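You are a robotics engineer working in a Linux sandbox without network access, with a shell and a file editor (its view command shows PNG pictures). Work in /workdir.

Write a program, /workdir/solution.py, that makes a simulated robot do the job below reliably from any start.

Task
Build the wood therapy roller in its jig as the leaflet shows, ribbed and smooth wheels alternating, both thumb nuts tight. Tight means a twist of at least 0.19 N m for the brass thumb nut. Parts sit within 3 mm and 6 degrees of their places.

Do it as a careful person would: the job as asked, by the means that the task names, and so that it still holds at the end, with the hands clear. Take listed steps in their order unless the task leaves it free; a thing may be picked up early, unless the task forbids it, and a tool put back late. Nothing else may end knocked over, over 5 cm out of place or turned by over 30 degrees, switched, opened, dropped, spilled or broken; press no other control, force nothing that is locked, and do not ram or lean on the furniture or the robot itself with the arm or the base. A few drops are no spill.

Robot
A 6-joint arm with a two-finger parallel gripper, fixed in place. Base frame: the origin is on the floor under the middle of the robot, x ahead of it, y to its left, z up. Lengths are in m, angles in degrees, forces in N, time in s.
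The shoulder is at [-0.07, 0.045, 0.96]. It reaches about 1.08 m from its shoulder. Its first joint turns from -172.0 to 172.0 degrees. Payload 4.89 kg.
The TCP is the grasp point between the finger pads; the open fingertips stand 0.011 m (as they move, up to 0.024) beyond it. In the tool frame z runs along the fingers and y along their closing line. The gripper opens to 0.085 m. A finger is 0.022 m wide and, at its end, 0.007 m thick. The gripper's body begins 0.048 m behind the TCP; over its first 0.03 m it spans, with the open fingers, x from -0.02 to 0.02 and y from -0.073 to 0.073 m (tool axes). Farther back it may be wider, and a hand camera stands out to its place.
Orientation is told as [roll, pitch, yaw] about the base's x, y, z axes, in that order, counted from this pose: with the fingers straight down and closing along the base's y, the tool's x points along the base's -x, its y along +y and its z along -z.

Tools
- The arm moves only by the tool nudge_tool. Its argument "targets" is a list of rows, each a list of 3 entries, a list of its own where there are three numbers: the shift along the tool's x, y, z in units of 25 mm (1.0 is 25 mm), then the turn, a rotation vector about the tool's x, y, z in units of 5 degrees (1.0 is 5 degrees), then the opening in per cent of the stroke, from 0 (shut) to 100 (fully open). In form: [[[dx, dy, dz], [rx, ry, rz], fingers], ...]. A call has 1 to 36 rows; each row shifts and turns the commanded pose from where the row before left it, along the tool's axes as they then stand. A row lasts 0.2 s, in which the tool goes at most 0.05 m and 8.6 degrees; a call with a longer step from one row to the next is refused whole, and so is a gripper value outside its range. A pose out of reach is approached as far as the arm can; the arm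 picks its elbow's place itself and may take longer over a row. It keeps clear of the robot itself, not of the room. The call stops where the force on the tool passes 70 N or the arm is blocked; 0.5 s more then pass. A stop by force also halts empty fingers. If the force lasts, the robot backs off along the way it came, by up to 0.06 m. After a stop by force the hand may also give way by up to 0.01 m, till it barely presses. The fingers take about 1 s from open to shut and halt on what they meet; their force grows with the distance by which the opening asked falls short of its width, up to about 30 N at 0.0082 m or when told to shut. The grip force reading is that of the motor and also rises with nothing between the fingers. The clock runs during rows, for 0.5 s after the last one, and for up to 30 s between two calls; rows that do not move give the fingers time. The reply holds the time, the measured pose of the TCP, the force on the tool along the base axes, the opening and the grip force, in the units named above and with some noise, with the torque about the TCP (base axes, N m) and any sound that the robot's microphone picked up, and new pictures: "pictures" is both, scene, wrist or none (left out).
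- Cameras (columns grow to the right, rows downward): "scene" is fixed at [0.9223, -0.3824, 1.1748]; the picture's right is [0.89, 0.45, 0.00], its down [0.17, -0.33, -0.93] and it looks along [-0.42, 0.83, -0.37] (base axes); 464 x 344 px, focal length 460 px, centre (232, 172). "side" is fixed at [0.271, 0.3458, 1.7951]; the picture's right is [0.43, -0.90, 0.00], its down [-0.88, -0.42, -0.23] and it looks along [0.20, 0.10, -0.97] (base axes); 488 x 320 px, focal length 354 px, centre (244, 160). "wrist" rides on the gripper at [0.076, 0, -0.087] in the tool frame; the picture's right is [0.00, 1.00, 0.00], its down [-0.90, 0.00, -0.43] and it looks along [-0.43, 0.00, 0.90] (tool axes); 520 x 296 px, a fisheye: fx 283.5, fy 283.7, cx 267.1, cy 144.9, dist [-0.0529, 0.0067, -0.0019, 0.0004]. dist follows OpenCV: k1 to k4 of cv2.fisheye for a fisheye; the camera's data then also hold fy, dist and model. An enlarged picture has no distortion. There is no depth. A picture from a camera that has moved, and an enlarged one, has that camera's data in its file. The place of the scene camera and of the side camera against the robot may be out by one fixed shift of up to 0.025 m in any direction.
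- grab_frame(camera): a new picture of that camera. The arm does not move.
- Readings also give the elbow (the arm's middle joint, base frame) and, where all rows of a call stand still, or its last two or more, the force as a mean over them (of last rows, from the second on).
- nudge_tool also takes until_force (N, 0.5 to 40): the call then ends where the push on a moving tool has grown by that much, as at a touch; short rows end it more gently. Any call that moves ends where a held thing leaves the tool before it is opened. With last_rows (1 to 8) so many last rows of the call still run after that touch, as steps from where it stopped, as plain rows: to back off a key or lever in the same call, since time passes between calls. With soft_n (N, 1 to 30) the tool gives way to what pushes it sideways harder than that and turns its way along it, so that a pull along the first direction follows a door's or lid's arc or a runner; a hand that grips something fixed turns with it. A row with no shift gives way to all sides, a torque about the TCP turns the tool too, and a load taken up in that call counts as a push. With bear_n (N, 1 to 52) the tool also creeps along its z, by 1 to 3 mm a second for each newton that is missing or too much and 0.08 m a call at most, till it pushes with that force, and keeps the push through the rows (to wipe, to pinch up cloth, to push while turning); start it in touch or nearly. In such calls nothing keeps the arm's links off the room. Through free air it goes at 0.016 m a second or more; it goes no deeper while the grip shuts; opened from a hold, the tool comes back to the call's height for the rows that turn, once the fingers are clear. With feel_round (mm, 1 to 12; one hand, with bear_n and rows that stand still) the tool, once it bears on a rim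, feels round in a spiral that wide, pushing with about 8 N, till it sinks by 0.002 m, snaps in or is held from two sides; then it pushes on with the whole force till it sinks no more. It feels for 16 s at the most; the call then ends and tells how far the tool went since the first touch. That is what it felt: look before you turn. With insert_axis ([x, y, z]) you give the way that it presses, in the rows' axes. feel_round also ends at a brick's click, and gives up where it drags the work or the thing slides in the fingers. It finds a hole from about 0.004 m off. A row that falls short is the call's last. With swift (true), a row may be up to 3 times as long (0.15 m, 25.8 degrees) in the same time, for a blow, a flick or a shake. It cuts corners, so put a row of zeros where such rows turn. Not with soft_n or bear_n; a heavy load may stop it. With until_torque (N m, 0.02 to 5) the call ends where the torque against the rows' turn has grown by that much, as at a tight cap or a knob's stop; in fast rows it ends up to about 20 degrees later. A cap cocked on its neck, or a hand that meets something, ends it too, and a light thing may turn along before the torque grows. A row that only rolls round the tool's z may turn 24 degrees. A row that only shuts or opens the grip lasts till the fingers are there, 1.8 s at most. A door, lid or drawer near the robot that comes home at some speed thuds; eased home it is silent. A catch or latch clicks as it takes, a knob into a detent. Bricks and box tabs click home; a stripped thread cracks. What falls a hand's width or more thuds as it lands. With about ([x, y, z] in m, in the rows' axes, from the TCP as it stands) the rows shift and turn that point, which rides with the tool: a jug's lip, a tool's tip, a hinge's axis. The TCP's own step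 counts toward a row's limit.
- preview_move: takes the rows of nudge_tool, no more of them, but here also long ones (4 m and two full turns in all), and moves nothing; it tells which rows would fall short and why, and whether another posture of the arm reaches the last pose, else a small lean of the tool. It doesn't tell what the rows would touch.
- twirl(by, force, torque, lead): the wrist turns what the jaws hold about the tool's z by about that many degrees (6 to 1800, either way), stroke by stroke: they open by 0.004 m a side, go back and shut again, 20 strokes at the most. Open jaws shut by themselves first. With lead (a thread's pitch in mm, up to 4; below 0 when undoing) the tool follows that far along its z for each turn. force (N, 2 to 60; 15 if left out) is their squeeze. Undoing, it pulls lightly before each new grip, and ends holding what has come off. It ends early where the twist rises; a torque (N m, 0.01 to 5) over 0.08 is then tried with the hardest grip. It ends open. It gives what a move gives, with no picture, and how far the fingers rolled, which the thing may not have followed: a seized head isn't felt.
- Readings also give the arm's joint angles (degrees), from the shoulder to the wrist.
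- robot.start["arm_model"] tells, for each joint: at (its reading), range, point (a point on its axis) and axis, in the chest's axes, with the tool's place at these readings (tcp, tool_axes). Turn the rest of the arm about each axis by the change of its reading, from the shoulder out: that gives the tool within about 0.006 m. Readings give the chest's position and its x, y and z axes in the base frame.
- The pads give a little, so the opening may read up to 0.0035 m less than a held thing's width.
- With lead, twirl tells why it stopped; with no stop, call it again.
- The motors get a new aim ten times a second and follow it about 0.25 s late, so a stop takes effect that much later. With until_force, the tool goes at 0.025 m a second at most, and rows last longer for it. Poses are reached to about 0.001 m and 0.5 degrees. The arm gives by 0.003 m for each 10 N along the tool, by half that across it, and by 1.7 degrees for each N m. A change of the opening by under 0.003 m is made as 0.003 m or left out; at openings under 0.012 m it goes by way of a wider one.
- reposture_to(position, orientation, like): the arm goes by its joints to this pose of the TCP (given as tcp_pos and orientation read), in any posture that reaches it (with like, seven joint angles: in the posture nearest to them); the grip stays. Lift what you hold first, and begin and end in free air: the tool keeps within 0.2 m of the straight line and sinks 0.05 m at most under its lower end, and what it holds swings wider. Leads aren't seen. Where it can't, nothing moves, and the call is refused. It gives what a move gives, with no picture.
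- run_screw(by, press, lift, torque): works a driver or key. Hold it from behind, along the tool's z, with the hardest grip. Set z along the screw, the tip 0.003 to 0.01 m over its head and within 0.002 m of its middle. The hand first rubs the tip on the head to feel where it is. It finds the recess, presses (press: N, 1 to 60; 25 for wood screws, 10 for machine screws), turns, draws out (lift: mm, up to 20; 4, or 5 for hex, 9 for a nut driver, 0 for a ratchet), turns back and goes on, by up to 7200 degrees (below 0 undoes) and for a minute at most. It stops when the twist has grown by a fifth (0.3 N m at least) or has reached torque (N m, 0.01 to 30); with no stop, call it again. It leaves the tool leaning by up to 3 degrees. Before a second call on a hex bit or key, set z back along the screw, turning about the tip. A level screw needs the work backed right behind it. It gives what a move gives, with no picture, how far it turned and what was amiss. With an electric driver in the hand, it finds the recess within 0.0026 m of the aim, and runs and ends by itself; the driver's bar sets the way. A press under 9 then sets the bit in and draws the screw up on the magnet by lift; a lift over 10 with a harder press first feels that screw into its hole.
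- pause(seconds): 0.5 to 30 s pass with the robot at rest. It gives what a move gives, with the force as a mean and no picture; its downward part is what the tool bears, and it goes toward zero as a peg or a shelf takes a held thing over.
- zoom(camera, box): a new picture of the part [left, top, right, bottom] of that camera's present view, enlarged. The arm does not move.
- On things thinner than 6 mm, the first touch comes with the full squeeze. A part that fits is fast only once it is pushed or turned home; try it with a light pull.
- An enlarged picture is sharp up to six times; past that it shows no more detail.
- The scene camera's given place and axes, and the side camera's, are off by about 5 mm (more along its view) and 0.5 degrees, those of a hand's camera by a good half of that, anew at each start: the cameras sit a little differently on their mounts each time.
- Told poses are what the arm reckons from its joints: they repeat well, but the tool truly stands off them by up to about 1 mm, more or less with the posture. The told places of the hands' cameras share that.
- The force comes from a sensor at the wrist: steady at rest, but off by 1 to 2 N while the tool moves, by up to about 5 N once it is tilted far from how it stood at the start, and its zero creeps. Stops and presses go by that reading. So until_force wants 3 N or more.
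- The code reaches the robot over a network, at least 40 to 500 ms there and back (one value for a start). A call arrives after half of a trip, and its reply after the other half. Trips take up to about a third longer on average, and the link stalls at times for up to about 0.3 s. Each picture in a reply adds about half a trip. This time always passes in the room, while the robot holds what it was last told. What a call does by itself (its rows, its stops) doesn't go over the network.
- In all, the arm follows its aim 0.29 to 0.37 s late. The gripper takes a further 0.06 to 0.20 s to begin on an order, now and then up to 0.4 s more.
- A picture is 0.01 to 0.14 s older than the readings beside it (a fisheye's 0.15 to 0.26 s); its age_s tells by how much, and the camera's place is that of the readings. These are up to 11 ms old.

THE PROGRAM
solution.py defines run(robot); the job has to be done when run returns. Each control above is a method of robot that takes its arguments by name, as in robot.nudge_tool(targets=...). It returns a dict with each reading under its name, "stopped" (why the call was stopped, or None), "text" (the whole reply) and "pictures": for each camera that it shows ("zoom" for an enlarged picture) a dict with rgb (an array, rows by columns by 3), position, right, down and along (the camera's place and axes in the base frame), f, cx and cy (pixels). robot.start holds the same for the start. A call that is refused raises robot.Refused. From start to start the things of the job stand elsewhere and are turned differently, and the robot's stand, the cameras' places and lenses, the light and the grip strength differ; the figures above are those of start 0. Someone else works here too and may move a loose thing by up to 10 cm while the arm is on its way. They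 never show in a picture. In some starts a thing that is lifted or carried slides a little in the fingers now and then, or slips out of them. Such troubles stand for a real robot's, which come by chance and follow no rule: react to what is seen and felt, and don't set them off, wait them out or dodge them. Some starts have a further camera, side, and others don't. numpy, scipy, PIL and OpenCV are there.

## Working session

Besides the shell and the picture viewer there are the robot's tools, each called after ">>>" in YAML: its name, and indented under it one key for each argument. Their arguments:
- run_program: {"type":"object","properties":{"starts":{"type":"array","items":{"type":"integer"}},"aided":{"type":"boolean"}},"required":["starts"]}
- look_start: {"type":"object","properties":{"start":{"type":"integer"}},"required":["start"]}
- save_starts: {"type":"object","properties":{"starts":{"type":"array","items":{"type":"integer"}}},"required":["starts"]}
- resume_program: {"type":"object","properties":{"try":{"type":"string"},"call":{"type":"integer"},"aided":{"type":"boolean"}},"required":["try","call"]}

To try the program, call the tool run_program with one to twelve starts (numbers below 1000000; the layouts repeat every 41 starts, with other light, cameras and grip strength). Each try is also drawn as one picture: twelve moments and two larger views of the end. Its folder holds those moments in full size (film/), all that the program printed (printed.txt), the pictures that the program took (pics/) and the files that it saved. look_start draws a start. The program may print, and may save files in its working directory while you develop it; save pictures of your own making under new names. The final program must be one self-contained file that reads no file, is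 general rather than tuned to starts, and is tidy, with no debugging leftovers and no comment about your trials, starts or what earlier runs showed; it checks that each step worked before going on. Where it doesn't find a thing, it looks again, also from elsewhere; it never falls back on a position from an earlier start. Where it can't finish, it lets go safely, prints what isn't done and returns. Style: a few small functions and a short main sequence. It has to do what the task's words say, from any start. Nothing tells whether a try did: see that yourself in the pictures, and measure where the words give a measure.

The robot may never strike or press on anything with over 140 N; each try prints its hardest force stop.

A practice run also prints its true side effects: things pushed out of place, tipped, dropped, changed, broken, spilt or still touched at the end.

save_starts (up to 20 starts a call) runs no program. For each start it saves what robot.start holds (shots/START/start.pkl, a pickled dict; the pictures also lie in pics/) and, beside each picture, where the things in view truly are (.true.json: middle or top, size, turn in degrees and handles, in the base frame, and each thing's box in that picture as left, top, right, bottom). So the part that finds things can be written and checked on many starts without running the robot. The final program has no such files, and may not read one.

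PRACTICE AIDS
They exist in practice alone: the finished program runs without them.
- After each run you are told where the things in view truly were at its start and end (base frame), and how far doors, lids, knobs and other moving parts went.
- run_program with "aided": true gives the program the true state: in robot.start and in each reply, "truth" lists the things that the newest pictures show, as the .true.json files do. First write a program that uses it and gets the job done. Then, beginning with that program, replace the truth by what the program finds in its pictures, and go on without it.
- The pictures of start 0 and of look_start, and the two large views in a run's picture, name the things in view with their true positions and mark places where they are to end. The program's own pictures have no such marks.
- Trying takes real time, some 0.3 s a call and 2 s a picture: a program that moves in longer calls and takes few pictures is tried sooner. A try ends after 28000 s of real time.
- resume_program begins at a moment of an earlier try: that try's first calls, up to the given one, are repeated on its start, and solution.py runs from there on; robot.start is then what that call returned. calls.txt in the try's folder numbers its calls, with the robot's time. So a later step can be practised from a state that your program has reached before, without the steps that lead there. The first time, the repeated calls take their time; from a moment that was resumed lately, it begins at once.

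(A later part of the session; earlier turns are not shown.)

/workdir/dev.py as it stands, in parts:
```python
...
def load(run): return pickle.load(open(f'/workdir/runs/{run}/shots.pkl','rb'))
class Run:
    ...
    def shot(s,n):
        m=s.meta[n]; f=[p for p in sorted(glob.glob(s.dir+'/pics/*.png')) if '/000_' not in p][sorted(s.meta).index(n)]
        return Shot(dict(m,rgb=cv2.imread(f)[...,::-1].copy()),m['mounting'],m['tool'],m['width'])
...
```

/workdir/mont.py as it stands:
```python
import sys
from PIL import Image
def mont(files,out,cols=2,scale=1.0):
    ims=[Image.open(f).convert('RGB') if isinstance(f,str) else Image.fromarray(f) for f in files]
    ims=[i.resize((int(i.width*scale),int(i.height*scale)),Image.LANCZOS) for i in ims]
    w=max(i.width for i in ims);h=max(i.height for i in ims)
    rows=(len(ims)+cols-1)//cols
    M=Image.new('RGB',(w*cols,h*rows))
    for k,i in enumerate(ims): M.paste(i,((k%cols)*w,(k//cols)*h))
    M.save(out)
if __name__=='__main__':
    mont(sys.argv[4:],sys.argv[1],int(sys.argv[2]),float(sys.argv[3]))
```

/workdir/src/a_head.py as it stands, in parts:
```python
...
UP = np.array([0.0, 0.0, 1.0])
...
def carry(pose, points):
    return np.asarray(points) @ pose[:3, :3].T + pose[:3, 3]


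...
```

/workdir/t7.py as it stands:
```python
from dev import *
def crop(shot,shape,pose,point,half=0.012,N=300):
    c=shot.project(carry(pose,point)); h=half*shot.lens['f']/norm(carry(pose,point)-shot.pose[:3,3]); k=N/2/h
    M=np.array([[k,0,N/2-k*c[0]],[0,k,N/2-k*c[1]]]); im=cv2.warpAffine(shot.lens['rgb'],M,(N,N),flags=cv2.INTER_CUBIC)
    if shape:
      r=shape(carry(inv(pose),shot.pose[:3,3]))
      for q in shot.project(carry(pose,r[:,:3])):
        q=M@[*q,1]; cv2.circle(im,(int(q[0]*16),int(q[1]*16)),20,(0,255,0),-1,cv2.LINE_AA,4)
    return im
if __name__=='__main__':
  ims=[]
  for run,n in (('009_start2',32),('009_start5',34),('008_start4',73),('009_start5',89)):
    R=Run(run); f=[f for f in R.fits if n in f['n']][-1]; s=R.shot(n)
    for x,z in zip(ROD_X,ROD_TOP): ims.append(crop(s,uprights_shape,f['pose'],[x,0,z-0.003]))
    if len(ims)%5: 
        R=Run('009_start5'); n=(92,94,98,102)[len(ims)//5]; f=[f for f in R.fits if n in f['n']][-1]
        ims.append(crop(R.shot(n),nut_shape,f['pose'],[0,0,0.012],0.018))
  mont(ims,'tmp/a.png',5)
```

```bash
cd /workdir; sed -n '/^lay_bar/,$p' runs/012_start5/log.txt | grep -v "match\|grasp\|g100\|g46\|g56" | cut -c1-175 | sed 's/stopped in row.*/STOP/; s/true .*//' | head -90
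```

```text
lay_bar
   candidates [(853, 280), (809, 327)]
    #315 t562 rows1 g0  -> [853.8 280.  770.1] [0.1, -0.1, 43.9] w34.0 F[-0.1, 0.6, 0.0] 
  fit measure_held bar_shape [316] [853.2 279.9 744.3 y43.9 t0.7] q1.00 step [-0.8  0.6  0. ] 
    #317 t565 rows5 g0  -> [853.7 279.9 799.8] [0.1, -0.1, 43.9] w34.0 F[-0.4, 0.1, -1.5] 
    #318 t568 rows6 g0  -> [853.7 280.1 920.3] [0.1, -0.1, 43.9] w34.0 F[0.1, 0.3, -1.1] 
    #319 t571 rows11 g0  -> [592.3 522.2 925.4] [-0.1, -0.2, 10.7] w34.0 F[0.3, 0.2, -1.3] 
  fit jig_in_place jig_shape [320] [602.1 464.8 740.0 y10.5 t0.0] q0.23 step [-0.3  0.3 -0. ] 
    #321 t573 rows4 g0  -> [603.4 463.9 917.3] [-0.2, -0.2, 10.2] w34.0 F[-0.3, 0.9, -1.2] 
  fit measure_held bar_shape [322] [602.7 464.3 891.3 y10.2 t0.9] q0.99 step [-0.1 -0.   0.1] 
  fit measure_held bar_shape [322] [602.6 464.3 891.3 y10.2 t0.8] q0.99 step [-0.1  0.1  0.1] 
  fit measure_held bar_shape [322] [602.6 464.3 891.3 y10.2 t0.8] q0.99 step [-0.1  0.   5.1] 
    #323 t576 rows4 g0 until_force=5 -> [604.8 463.1 907.5] [-0.2, -0.2, 10.2] w34.0 F[-1.0, 0.5, -0.4] 
    #324 t578 rows6 g0 until_force=6 -> [604.  463.7 875.7] [-0.1, 0.0, 10.1] w34.0 F[-0.1, 0.5, 0.8] STOP
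    #325 t580 rows1 g55  -> [604.  463.7 875.7] [0.0, 0.0, 10.1] w47.2 F[-0.1, 0.7, 0.8] 
    #326 t582 rows3 g55  -> [604.3 463.8 920.2] [0.0, 0.0, 10.1] w47.2 F[0.2, 0.7, -0.5] 
  fit lay_bar bar_shape [328, 330] [603.6 463.8 849.3 y-169.9 t0.6] q0.92 step [-0.6  0.2 -0.6] 
fit_nut 0
  fit fit_nut stud_shape [332, 334] [680.4 477.6 754.3 y-169.6 t0.1] q0.95 step [-0.7  0.5 -1. ] 
   candidates [(922, 268), (864, 212)]
    #346 t615 rows1 g0  -> [921.1 267.5 770.4] [0.0, 0.4, 17.3] w25.6 F[0.0, 0.8, 0.1] 
  fit measure_held nut_shape [347] [920.5 267.6 744.4 y17.2 t0.6] q0.98 step [-0.2  0.6 -0.2] 
    #348 t618 rows5 g0  -> [921.2 267.4 800.7] [0.0, 0.4, 17.3] w25.6 F[0.4, 1.0, -1.3] 
    #350 t620 rows5 g0  -> [920.3 267.2 919.9] [0.0, 0.2, 17.3] w25.6 F[0.6, 0.7, -0.6] 
    #351 t623 rows10 g0  -> [681.5 476.8 927.1] [0.3, 0.2, 10.5] w25.6 F[-0.6, 0.6, -1.2] 
  fit jig_in_place jig_shape [352] [602.0 464.2 739.9 y10.2 t0.0] q0.44 step [-0.4 -0.3 -0.1] 
    #353 t625 rows2 g0  -> [681.3 477.7 916.3] [-0.2, 0.4, 10.5] w25.6 F[0.7, 1.0, -1.0] 
  fit measure_held nut_shape [354] [681.1 477.8 890.0 y10.4 t0.8] q0.98 step [ 0.2  0.  -0.2] 
  fit measure_held nut_shape [354] [683.0 478.1 887.7 y10.4 t0.8] q0.98 step [ 2.1 -0.  -2.6] 
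  fit measure_held nut_shape [354] [682.9 478.1 887.7 y10.4 t0.8] q0.99 step [ 2.1 -0.   2.4] 
    #355 t628 rows2 g0 until_force=5 -> [678.8 476.5 908.5] [0.0, 0.9, 10.5] w25.6 F[0.1, 0.4, -0.2] 
    #356 t629 rows4 g0 until_force=6 -> [679.  476.6 902.4] [-0.2, 0.3, 10.5] w25.6 F[0.0, 1.7, 0.1] STOP
    #357 t631 rows2 g0  -> [678.7 476.4 906.2] [-0.2, 0.4, 10.5] w25.6 F[-0.2, 1.4, -0.7] 
    #358 t632 rows2 g0  -> [679.1 477.3 919.2] [-0.2, 0.4, 10.5] w25.6 F[0.4, 0.5, -0.4] 
  fit measure_held nut_shape [359] [680.9 477.9 890.6 y10.4 t0.6] q1.00 step [-0.   0.   0.1] 
  fit measure_held nut_shape [359] [680.5 477.8 891.0 y10.4 t0.6] q1.00 step [-0.4 -0.   0.6] 
  fit measure_held nut_shape [359] [680.5 477.8 891.0 y10.4 t0.6] q1.00 step [-0.3 -0.   5.5] 
    #360 t634 rows4 g0 until_force=5 -> [678.8 477.2 907.8] [0.3, 0.2, 10.5] w25.6 F[0.2, 0.7, 0.2] 
    #361 t636 rows2 g0 until_force=5 -> [679.5 476.1 908. ] [0.0, 0.9, 10.5] w25.6 F[0.2, 1.2, -0.7] 
    #362 t637 rows2 g0 until_force=5 -> [679.5 477.2 908.2] [-0.2, 0.4, 10.5] w25.6 F[0.2, 0.9, -0.5] 
    #363 t639 rows4 g0 until_force=6 -> [678.8 477.4 902.2] [-0.2, 0.4, 10.5] w25.6 F[-0.3, 0.6, 0.8] STOP
    #364 t640 rows2 g0  -> [678.7 477.4 906.2] [-0.2, 0.4, 10.5] w25.6 F[-0.6, 0.5, -0.7] 
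    #365 t642 rows2 g0 until_force=5 -> [679.7 477.4 907.9] [-0.2, 0.4, 10.5] w25.6 F[-0.7, 0.7, -1.0] 
    #366 t643 rows2 g0 until_force=5 -> [679.7 476.4 908. ] [0.3, 0.2, 10.5] w25.6 F[0.3, 0.6, -1.1] 
    #367 t645 rows2 g0 until_force=5 -> [679.7 476.6 907.6] [0.0, 0.9, 10.5] w25.6 F[0.4, 1.0, -0.7] 
    #368 t647 rows4 g0 until_force=6 -> [680.  477.5 896.2] [-0.2, 0.4, 10.5] w25.2 F[0.3, 0.7, -1.2] 
    #369 twirl {'by': 1800, 'force': 15, 'torque': 0.3, 'lead': 1.0} clock: 713.2 | tcp_pos: [0.6805, 0.477, 0.8935] | orientation: [-0.8, -0.2, -119.6] | force: [0.2, 1.2, -0
  fit run_down nut_shape [370] [679.9 478.3 863.6 y-169.6 t0.1] q0.39 step [ 0.4 -0.8  0.9] 
  fit run_down nut_shape [370] [680.5 477.1 866.7 y-169.6 t0.1] q0.95 step [-0.   0.6 -0.1] 
  fit run_down nut_shape [370] [680.5 477.1 866.7 y-169.6 t0.1] q0.95 step [-0.   0.5 -4.1] 
    #371 twirl {'by': 1800, 'force': 15, 'torque': 0.3, 'lead': 1.0} clock: 777.7 | tcp_pos: [0.68, 0.4785, 0.8923] | orientation: [0.0, -0.1, -119.5] | force: [0.5, 1.6, -0.1
  fit run_down nut_shape [372] [680.5 478.5 865.0 y-169.6 t0.1] q0.78 step [-0.2 -0.8  2.2] 
  fit run_down nut_shape [372] [680.5 478.6 865.1 y-169.6 t0.1] q0.79 step [-0.3 -0.9 -1.7] 
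  fit run_down nut_shape [372] [680.8 477.6 870.0 y-169.6 t0.1] q0.24 step [-0.4  0.1 -0.8] 
    #373 twirl {'by': 1800, 'force': 15, 'torque': 0.3, 'lead': 1.0} clock: 815.6 | tcp_pos: [0.6806, 0.4778, 0.8923] | orientation: [-0.1, 0.5, 9.6] | force: [0.6, 1.1, -0.2]
  fit run_down nut_shape [374] [679.5 477.6 863.6 y-169.6 t0.1] q0.78 step [ 0.9 -0.1  0.8] 
  fit run_down nut_shape [374] [679.4 477.6 863.6 y-169.6 t0.1] q0.75 step [ 0.9 -0.1 -3.2] 
  fit run_down nut_shape [374] [680.0 478.5 872.5 y-169.6 t0.1] q0.20 step [ 0.2 -1.   1.7] 
    #375 t818 rows1 g45  -> [680.6 477.8 892.3] [-0.1, 0.5, 9.6] w38.3 F[0.4, 1.0, -0.5] 
    #376 t819 rows3 g45  -> [680.3 478.  920.1] [-0.1, 0.5, 9.6] w38.3 F[0.9, 1.3, -0.9] 
fit_nut 3
  fit fit_nut stud_shape [378, 380] [525.8 451.6 754.1 y-169.6 t0.1] q0.95 step [ 0.1 -1.8 -1.4] 
    #388 t844 rows1 g0  -> [863.8 212.  769.2] [0.2, 0.3, -15.2] w24.8 F[0.3, 1.4, -0.2] 
  fit measure_held nut_shape [389] [863.4 212.4 743.7 y-15.3 t0.3] q0.78 step [-0.   0.5  0. ] 
    #390 t847 rows5 g0  -> [863.  212.2 800.3] [0.2, 0.3, -15.2] w24.8 F[0.1, 1.9, -1.5] 
    #391 t849 rows5 g0  -> [863.2 211.8 919.9] [0.2, 0.3, -15.2] w24.8 F[0.5, 0.9, -1.7] 
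    #392 t853 rows13 g0  -> [526.5 451.9 924.6] [0.0, 0.5, 10.1] w24.8 F[0.0, 1.0, -1.0] 
  fit jig_in_place jig_shape [393] [601.4 464.2 740.1 y10.3 t0.0] q0.43 step [-1.  -0.2  0.1] 
    #394 t855 rows2 g0  -> [526.8 450.5 916. ] [0.5, 0.3, 10.7] w24.8 F[0.1, 1.8, -0.5] 
  fit measure_held nut_shape [395] [526.4 451.1 890.8 y10.6 t0.8] q0.81 step [-0. -0.  0.] 
  fit measure_held nut_shape [395] [526.2 451.1 891.0 y10.6 t0.8] q0.81 step [-0.2 -0.   0.2] 
  fit measure_held nut_shape [395] [526.2 451.1 890.9 y10.6 t0.8] q0.83 step [-0.1 -0.   5.2] 
    #396 t858 rows4 g0 until_force=5 -> [526.7 451.5 904.2] [0.0, 0.2, 10.3] w24.8 F[0.0, 1.1, -0.7] 
    #397 t859 rows2 g0 until_force=5 -> [525.8 451.  904.5] [0.0, 0.2, 10.3] w24.8 F[0.3, 0.9, -0.5] 
    #398 t860 rows2 g0 until_force=5 -> [527.  450.8 904.3] [0.1, 0.7, 10.8] w24.8 F[0.6, 1.1, -0.9] 
    #399 t862 rows4 g0 until_force=6 -> [526.  451.  895.6] [0.4, 0.2, 10.3] w24.8 F[0.7, 1.1, 0.3] STOP
    #400 twirl {'by': 1800, 'force': 15, 'torque': 0.3, 'lead': 1.0} clock: 928.0 | tcp_pos: [0.525, 0.4509, 0.8945] | orientation: [0.0, 0.7, -119.3] | force: [0.1, 0.8, -0.6
  fit run_down nut_shape [401] [526.7 450.7 861.1 y-169.6 t0.1] q0.38 step [-0.7  1.  -1.5] 
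  fit run_down nut_shape [401] [525.9 452.0 868.3 y-169.6 t0.1] q0.78 step [-0.1 -0.4  1.7] 
  fit run_down nut_shape [401] [525.9 452.0 868.3 y-169.6 t0.1] q0.76 step [-0.2 -0.4 -2.2] 
    #402 twirl {'by': 1800, 'force': 15, 'torque': 0.3, 'lead': 1.0} clock: 992.8 | tcp_pos: [0.5251, 0.4517, 0.8927] | orientation: [0.7, 0.1, -119.1] | force: [0.6, 1.6, 0.0
  fit run_down nut_shape [403] [526.0 452.2 865.7 y-169.6 t0.1] q0.81 step [-0.3 -0.6  3.1] 
  fit run_down nut_shape [403] [526.0 452.2 865.7 y-169.6 t0.1] q0.81 step [-0.3 -0.6 -0.8] 
  fit run_down nut_shape [403] [525.7 451.9 870.8 y-169.6 t0.1] q0.45 step [ 0.  -0.4  0.3] 
    #404 twirl {'by': 1800, 'force': 15, 'torque': 0.3, 'lead': 1.0} clock: 1056.6 | tcp_pos: [0.5251, 0.451, 0.8915] | orientation: [0.1, -0.5, -119.1] | force: [0.2, 0.6, -0
  fit run_down nut_shape [405] [525.6 451.4 863.0 y-169.6 t0.1] q0.93 step [0.2 0.1 0.4] 
  fit run_down nut_shape [405] [525.7 451.5 863.1 y-169.6 t0.1] q0.93 step [ 0.1  0.  -3.5] 
  fit run_down nut_shape [405] [525.2 451.6 870.7 y-169.6 t0.1] q0.44 step [ 0.6 -0.1  0.1] 
    #406 twirl {'by': 1800, 'force': 15, 'torque': 0.3, 'lead': 1.0} clock: 1108.2 | tcp_pos: [0.5247, 0.4515, 0.8915] | orientation: [-0.3, -0.4, -8.7] | force: [-0.5, 0.5, 0
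  fit run_down nut_shape [407] [526.2 451.4 861.2 y-169.6 t0.1] q0.99 step [-0.4  0.3 -1.4] 
```

View /workdir/runs/012_start4/film.png

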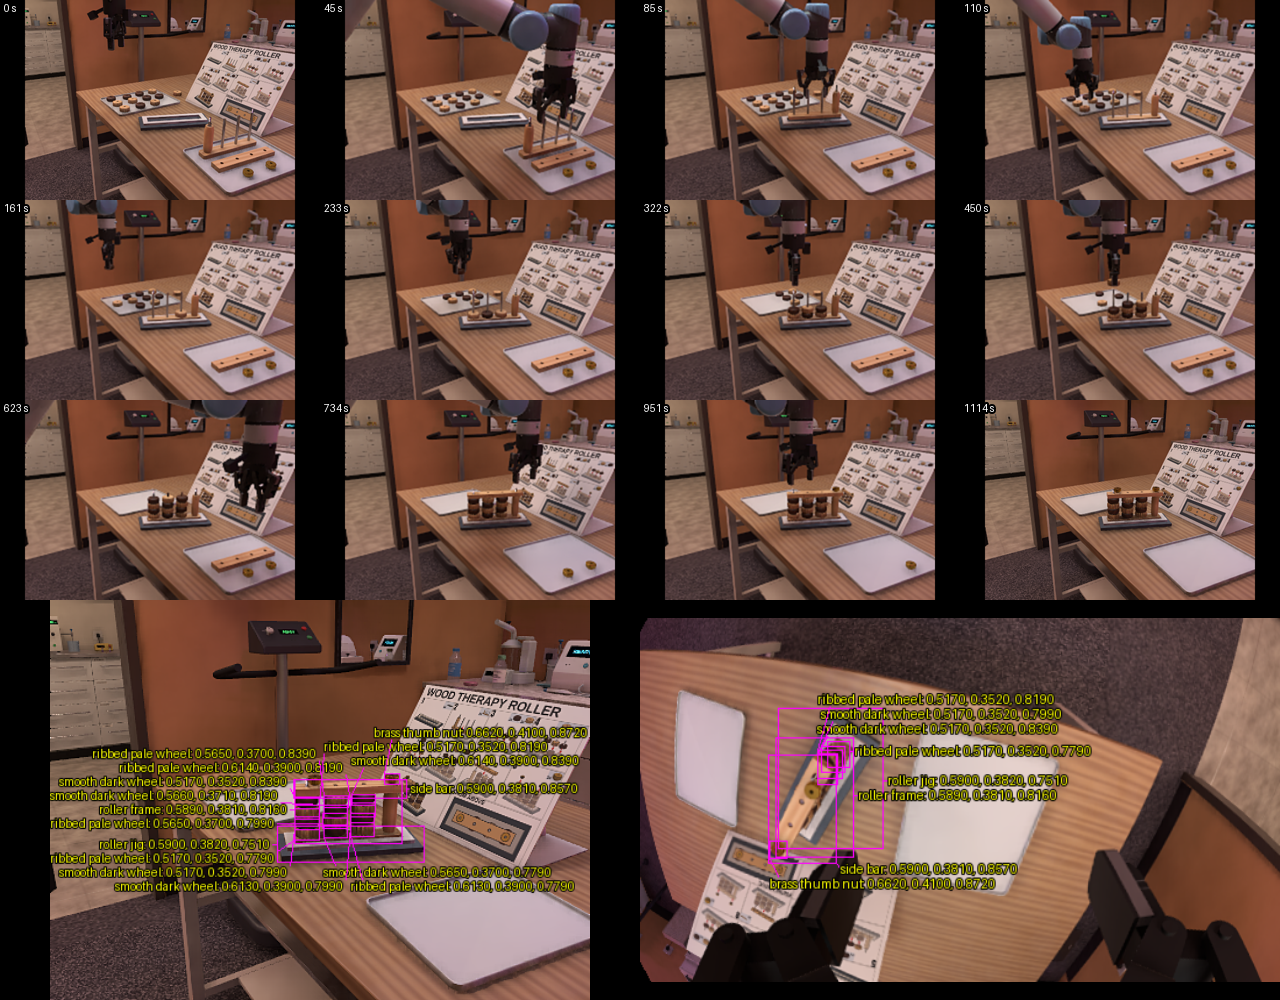

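```bash
cd /workdir; cat > slide.py <<'E'
import sys,glob,pickle,numpy as np
from numpy.linalg import inv
np.set_printoptions(precision=1,suppress=True,linewidth=200)
for d in sorted(glob.glob(f'runs/{sys.argv[1]}*')):
    meta,fits=pickle.load(open(d+'/meta.pkl','rb')); out=[]; by={}
    for f in fits:
        if f['who']=='measure_held': by.setdefault(f['n'][0],[]).append(f)
    for n,F in by.items():
        if len(F)>1:
            s=(inv(F[0]['prior'])@F[0]['pose'])[:3,3]*1e3; l=(inv(F[0]['prior'])@F[-1]['pose'])[:3,3]*1e3
            out.append('%s:%.1f/%.1f'%(F[0]['shape'][:2],s[0],l[2]))
    print(d[5:],' '.join(out))
E
python slide.py 012; grep -B8 -A12 "thud" runs/012_start1/log.txt | cut -c1-220; grep -B3 -A14 "slipped" runs/012_start0/log.txt | cut -c1-200
```

```text
012_start0 fr:-0.0/0.3 fr:0.2/1.3 bo:-0.7/-0.2 sm:-1.8/-3.7 bo:-0.1/0.6 sm:-0.2/0.4 bo:-0.1/1.4 sm:0.7/-1.2 bo:-0.1/1.0 sm:-0.2/0.3 bo:-0.1/1.3 sm:1.4/1.3 bo:-0.1/0.9 sm:-0.2/-0.5
012_start1 fr:-0.0/0.8 bo:-0.2/1.8 sm:-0.1/0.3 bo:-0.1/1.9 sm:-0.0/0.2 bo:-0.1/1.9 sm:-0.1/0.2 bo:-0.1/0.7 sm:-0.3/0.5 bo:-0.2/1.1 sm:-0.4/0.8 bo:-0.1/1.5 sm:-0.1/0.1
012_start10 fr:0.0/0.3 fr:-0.0/0.1 bo:-0.1/-0.0 sm:-1.8/-4.7 sm:0.4/1.3 bo:-0.0/-0.2 sm:0.1/-0.3 bo:-0.1/1.0 sm:-0.5/0.9 bo:-0.1/0.2 sm:-0.4/0.7 bo:-0.3/2.9 sm:-0.5/0.6 bo:-0.0/0.3 sm:-0.2/0.5
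012_start2 fr:-0.1/0.7 bo:-0.1/0.9 sm:-0.6/0.8 bo:-0.1/0.4 sm:-0.2/0.3 bo:0.1/-0.8 sm:-0.5/0.6 bo:-0.0/0.5 sm:0.2/-0.4 bo:-0.0/0.4 sm:0.6/2.2 bo:0.0/0.5 sm:-0.3/0.6
012_start3 fr:-0.1/0.3 fr:-0.1/0.4 bo:-0.2/1.4 sm:-0.3/0.5 bo:-0.1/1.5 sm:-0.3/0.7 bo:1.8/-5.8 sm:-0.5/0.3 bo:-0.3/2.3 sm:-0.3/0.7 bo:-0.0/0.4 sm:-0.3/1.0 bo:-0.1/0.6
012_start4 fr:-0.1/2.7 fr:-0.3/-0.7 bo:-0.1/1.0 sm:-0.2/0.2 bo:-0.2/2.2 sm:-0.1/0.3 bo:-0.1/0.7 sm:-0.3/0.5 bo:-0.0/0.4 sm:-0.2/0.5 bo:-0.0/0.7 sm:1.0/-1.3 bo:0.5/2.7 sm:-0.1/0.1 ba:-0.9/-2.7 nu:-0.1/0.6 nu:0.1/-2.2
012_start5 fr:0.0/2.5 fr:-0.1/1.2 bo:-0.2/1.4 sm:-0.2/0.2 bo:-0.2/1.8 sm:-0.1/0.2 bo:-2.2/-1.3 bo:0.2/-1.5 sm:-0.5/0.8 bo:-0.2/1.8 sm:-0.2/0.5 bo:-0.2/1.8 sm:-0.2/0.2 bo:-0.2/1.5 sm:-0.1/0.0 ba:-0.1/0.1 nu:0.2/-2.6 nu:-0.0/0.5 nu:-0.0/0.2
012_start7 fr:0.0/1.5 fr:-0.1/-2.7 bo:-0.1/0.5 sm:-0.2/0.1 bo:-0.2/2.2 sm:-0.4/0.8 bo:-0.1/0.9 sm:-0.1/0.3 bo:-0.2/1.5 sm:-0.3/0.5 bo:-0.2/1.5 sm:-0.2/0.3 bo:0.0/0.1 sm:-0.1/0.5
    #454 t707 rows8 g56  -> [904.4 213.  820.3] [-0.1, -0.3, 38.5] w48.0 F[0.7, 0.4, 0.8] 
  fit match bar_shape [455] [903.6 212.0 744.5 y38.6 t0.0] q0.97 step [-0.6 -0.5 -0.2] true side bar d=[-0.4 -1. ] dz=0.5 yaw39 tilt0
  fit grasp bar_shape [451, 455] [903.6 212.2 744.6 y38.6 t0.0] q0.78 step [-0.4 -0.3 -0.1] true side bar d=[-0.4 -0.8] dz=0.6 yaw39 tilt0
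    #456 t710 rows6 g56 until_force=5 -> [904.  212.1 785. ] [0.2, 0.2, 38.5] w48.0 F[0.5, -0.2, 0.6] 
    #457 t711 rows4 g56 until_force=5 -> [903.7 212.3 770.7] [-0.5, -0.1, 38.5] w48.0 F[0.6, 0.1, 0.7] 
    #458 t713 rows1 g0  -> [903.6 212.3 770.8] [-0.5, -0.1, 38.5] w34.0 F[0.7, 0.1, 0.8] 
  fit measure_held bar_shape [459] [903.7 211.8 744.5 y38.5 t0.0] q0.95 step [-0.2 -0.2  0. ] true side bar d=[-0.3 -1.2] dz=0.5 yaw39 tilt0
    #460 t715 rows5 g0  -> [903.2 212.4 800.7] [-0.5, -0.1, 38.5] w34.0 F[0.7, 0.0, -0.7] 
    #462 t717 rows5 g0  -> [903.6 212.6 919.5] [-0.5, -0.1, 38.5] w0.0 F[0.4, 0.2, 0.1] stopped in row 5: the held thing left the tool; the commanded pose is now the measured one heard: thud
!! FAILED in lay_bar : it slipped out of the fingers
recover
    #463 t718 rows1 g15  -> [903.6 212.6 919.4] [-0.5, -0.1, 38.5] w12.8 F[0.5, 0.3, 0.4] 
    #465 t719 rows2 g15  -> [903.1 212.5 920.6] [-0.5, -0.1, 38.5] w12.8 F[0.3, 0.3, -0.1] 
    #466 t722 rows9 g100  -> [696.  349.5 959.9] [-0.2, 0.1, 29.0] w85.2 F[1.0, -0.2, 0.4] 
  fit jig_in_place jig_shape [467] [709.2 356.8 740.1 y131.4 t0.0] q0.53 step [0.  0.1 0.1] true roller jig d=[ 0.2 -0.2] dz=0.1 yaw-48 tilt0
    #468 t727 rows21 g100  -> [707.2 352.3 980.5] [0.1, 0.2, -108.8] w85.2 F[0.3, 0.4, 0.1] 
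    #470 t732 rows19 g100  -> [714.1 357.5 980. ] [0.2, 0.2, 11.3] w85.2 F[0.4, -0.2, 0.4] 
  fit measure_frame tips_shape [469, 471] [710.1 357.6 755.2 y131.4 t0.1] q0.81 step [-0.  -1.1  0.2] true roller frame d=[ 0.1 -0.4] dz=0.2 yaw132 tilt0
lay_bar
    #472 t734 rows8 g100  -> [872.4 187.9 960.9] [0.0, 0.0, 38.5] w85.2 F[0.4, 0.2, 0.6] 
  fit match bar_shape [473] [904.0 212.5 744.7 y39.0 t0.0] q0.88 step [ 0.7 -0.3  0.6] true side bar d=[ 0.  -0.5] dz=0.7 yaw39 tilt0
    #21 t46 rows1 g0  -> [748.1 259.8 841.6] [0.2, 0.0, -48.2] w60.1 F[-0.8, -0.6, -0.9] 
  fit measure_held frame_shape [22] [747.9 259.9 745.0 y41.8 t0.0] q0.79 step [-0.5  0.4 -0.1] true roller frame d=[ 0.9 -0.1] dz=1.0 yaw42 tilt0
    #23 t49 rows5 g0  -> [747.8 260.4 870.1] [-0.3, -0.1, -48.2] w10.8 F[-0.1, -0.4, -0.4] stopped in row 5: the held thing left the tool; the commanded pose is now the measured one
!! FAILED in seat_frame : it slipped out of the fingers
recover
    #24 t50 rows1 g28  -> [747.9 260.3 870.4] [-0.1, -0.2, -48.2] w23.9 F[0.2, -0.1, 0.1] 
    #25 t52 rows4 g28  -> [747.9 260.1 920. ] [-0.1, -0.2, -48.2] w23.9 F[-0.8, 0.1, 0.0] 
    #26 t56 rows14 g100  -> [623.7 452.5 960.5] [0.3, 0.0, 38.7] w85.3 F[-0.3, -0.1, 0.1] 
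  fit jig_in_place jig_shape [27] [635.9 461.6 740.2 y172.2 t0.0] q1.00 step [-0.  -0.3  0.2] true roller jig d=[0.9 0.6] dz=0.2 yaw172 tilt0
seat_frame
    #28 t60 rows14 g100  -> [728.8 282.1 960.4] [0.0, -0.1, -48.2] w85.3 F[0.2, 0.2, -0.1] 
  fit match frame_shape [29] [748.8 260.6 745.0 y42.0 t0.1] q0.69 step [-0.1  0.4  2.1] true roller frame d=[0.8 0.6] dz=1.0 yaw42 tilt0
  fit match frame_shape [29] [748.9 260.5 744.6 y-138.0 t0.1] q0.59 step [ 0.1 -0.3  1.7] true roller frame d=[0.9 0.5] dz=0.6 yaw42 tilt0
    #30 t63 rows5 g87  -> [749.  260.2 891.5] [0.0, -0.2, -48.2] w74.1 F[0.0, 0.3, 0.5] 
  fit match frame_shape [31] [748.6 260.3 744.8 y42.0 t0.1] q0.72 step [-0.3 -0.1 -0.2] true roller frame d=[0.6 0.3] dz=0.8 yaw42 tilt0
  fit match frame_shape [31] [748.7 260.3 744.7 y-138.0 t0.1] q0.64 step [ 0.2  0.1 -0.3] true roller frame d=[0.7 0.3] dz=0.7 yaw42 tilt0
  fit grasp frame_shape [29, 31] [748.7 260.4 744.7 y42.0 t0.1] q0.70 step [-0.1 -0.1 -0.3] true roller frame d=[0.7 0.4] dz=0.7 yaw42 tilt0
    #32 t66 rows6 g87 until_force=5 -> [749.  260.4 856.7] [-0.1, -0.2, -47.7] w74.1 F[-0.4, 0.3, 0.5] 
```

```bash
cd /workdir; cat > t13.py <<'E'
from dev import *
from t7 import crop
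import sys
ims=[]
for d in sorted(glob.glob(f'runs/{sys.argv[1]}*')):
    R=Run(d[5:]); by={}
    for f in R.fits:
        if f['who']=='measure_held' and f['shape'] in('bore_shape','smooth_shape'): by.setdefault(f['n'][0],[]).append(f)
    last=None
    for n,F in by.items():
        def tr(f):
            t=min(f['truth'],key=lambda t:norm(np.array(t['centre'])-carry(f['pose'],0.01*UP)))
            return carry(inv(R.meta[f['n'][0]]['tool']),t['centre'])*1e3,t['tilt']
        if len(F)==1: last=F[0]; continue
        s=(inv(F[0]['prior'])@F[0]['pose'])[:3,3]*1e3
        dt=tr(F[0])[0]-tr(last)[0]
        if abs(s[0])>0.9 or norm(dt)>2:
            print(d[5:],n,F[0]['shape'],'tight',s,'q%.2f'%F[0]['q'],'loose',(inv(F[0]['prior'])@F[-1]['pose'])[:3,3]*1e3,'q%.2f'%F[-1]['q'],'true change (tool axes)',dt,'tilt',tr(F[0])[1])
            for f in (last,F[0]): ims.append(crop(R.shot(f['n'][0]),globals()[f['shape']],f['pose'],[0,0,0.015],0.03,300))
mont(ims[:18],'tmp/a.png',6)
E
python t13.py 012
```

```text
012_start0 87 smooth_shape tight [-1.79  0.07  0.04] q0.44 loose [-0.11  0.07 -3.66] q0.94 true change (tool axes) [-0.29  0.35  3.85] tilt 0
012_start0 240 smooth_shape tight [ 1.43 -0.05  0.66] q0.94 loose [ 0.94 -0.06  1.28] q0.97 true change (tool axes) [ 0.17  0.31 -2.78] tilt 0
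012_start10 79 smooth_shape tight [-1.79  1.9  -0.25] q0.60 loose [ 0.65  1.07 -4.73] q0.70 true change (tool axes) [-0.29  1.69  3.58] tilt 9
012_start10 84 smooth_shape tight [0.44 0.65 0.34] q0.72 loose [-0.15  0.32  1.27] q0.79 true change (tool axes) [-0.09  1.38  2.87] tilt 6
012_start3 167 bore_shape tight [ 1.83  1.22 -0.01] q0.33 loose [ 4.08  0.19 -5.79] q0.15 true change (tool axes) [ 0.03 -1.26 -4.29] tilt 0
012_start4 253 smooth_shape tight [ 0.95  0.05 -0.54] q0.91 loose [ 1.48  0.06 -1.27] q0.88 true change (tool axes) [-0.55 -0.67 -0.13] tilt 0
012_start5 140 bore_shape tight [-2.2  -0.04 -0.17] q1.00 loose [-1.23 -0.01 -1.35] q1.00 true change (tool axes) [-0.14  0.23  2.67] tilt 0
012_start5 145 bore_shape tight [ 0.24 -0.01 -0.18] q1.00 loose [ 1.36  0.03 -1.54] q1.00 true change (tool axes) [-0.56 -0.27  2.43] tilt 1
```

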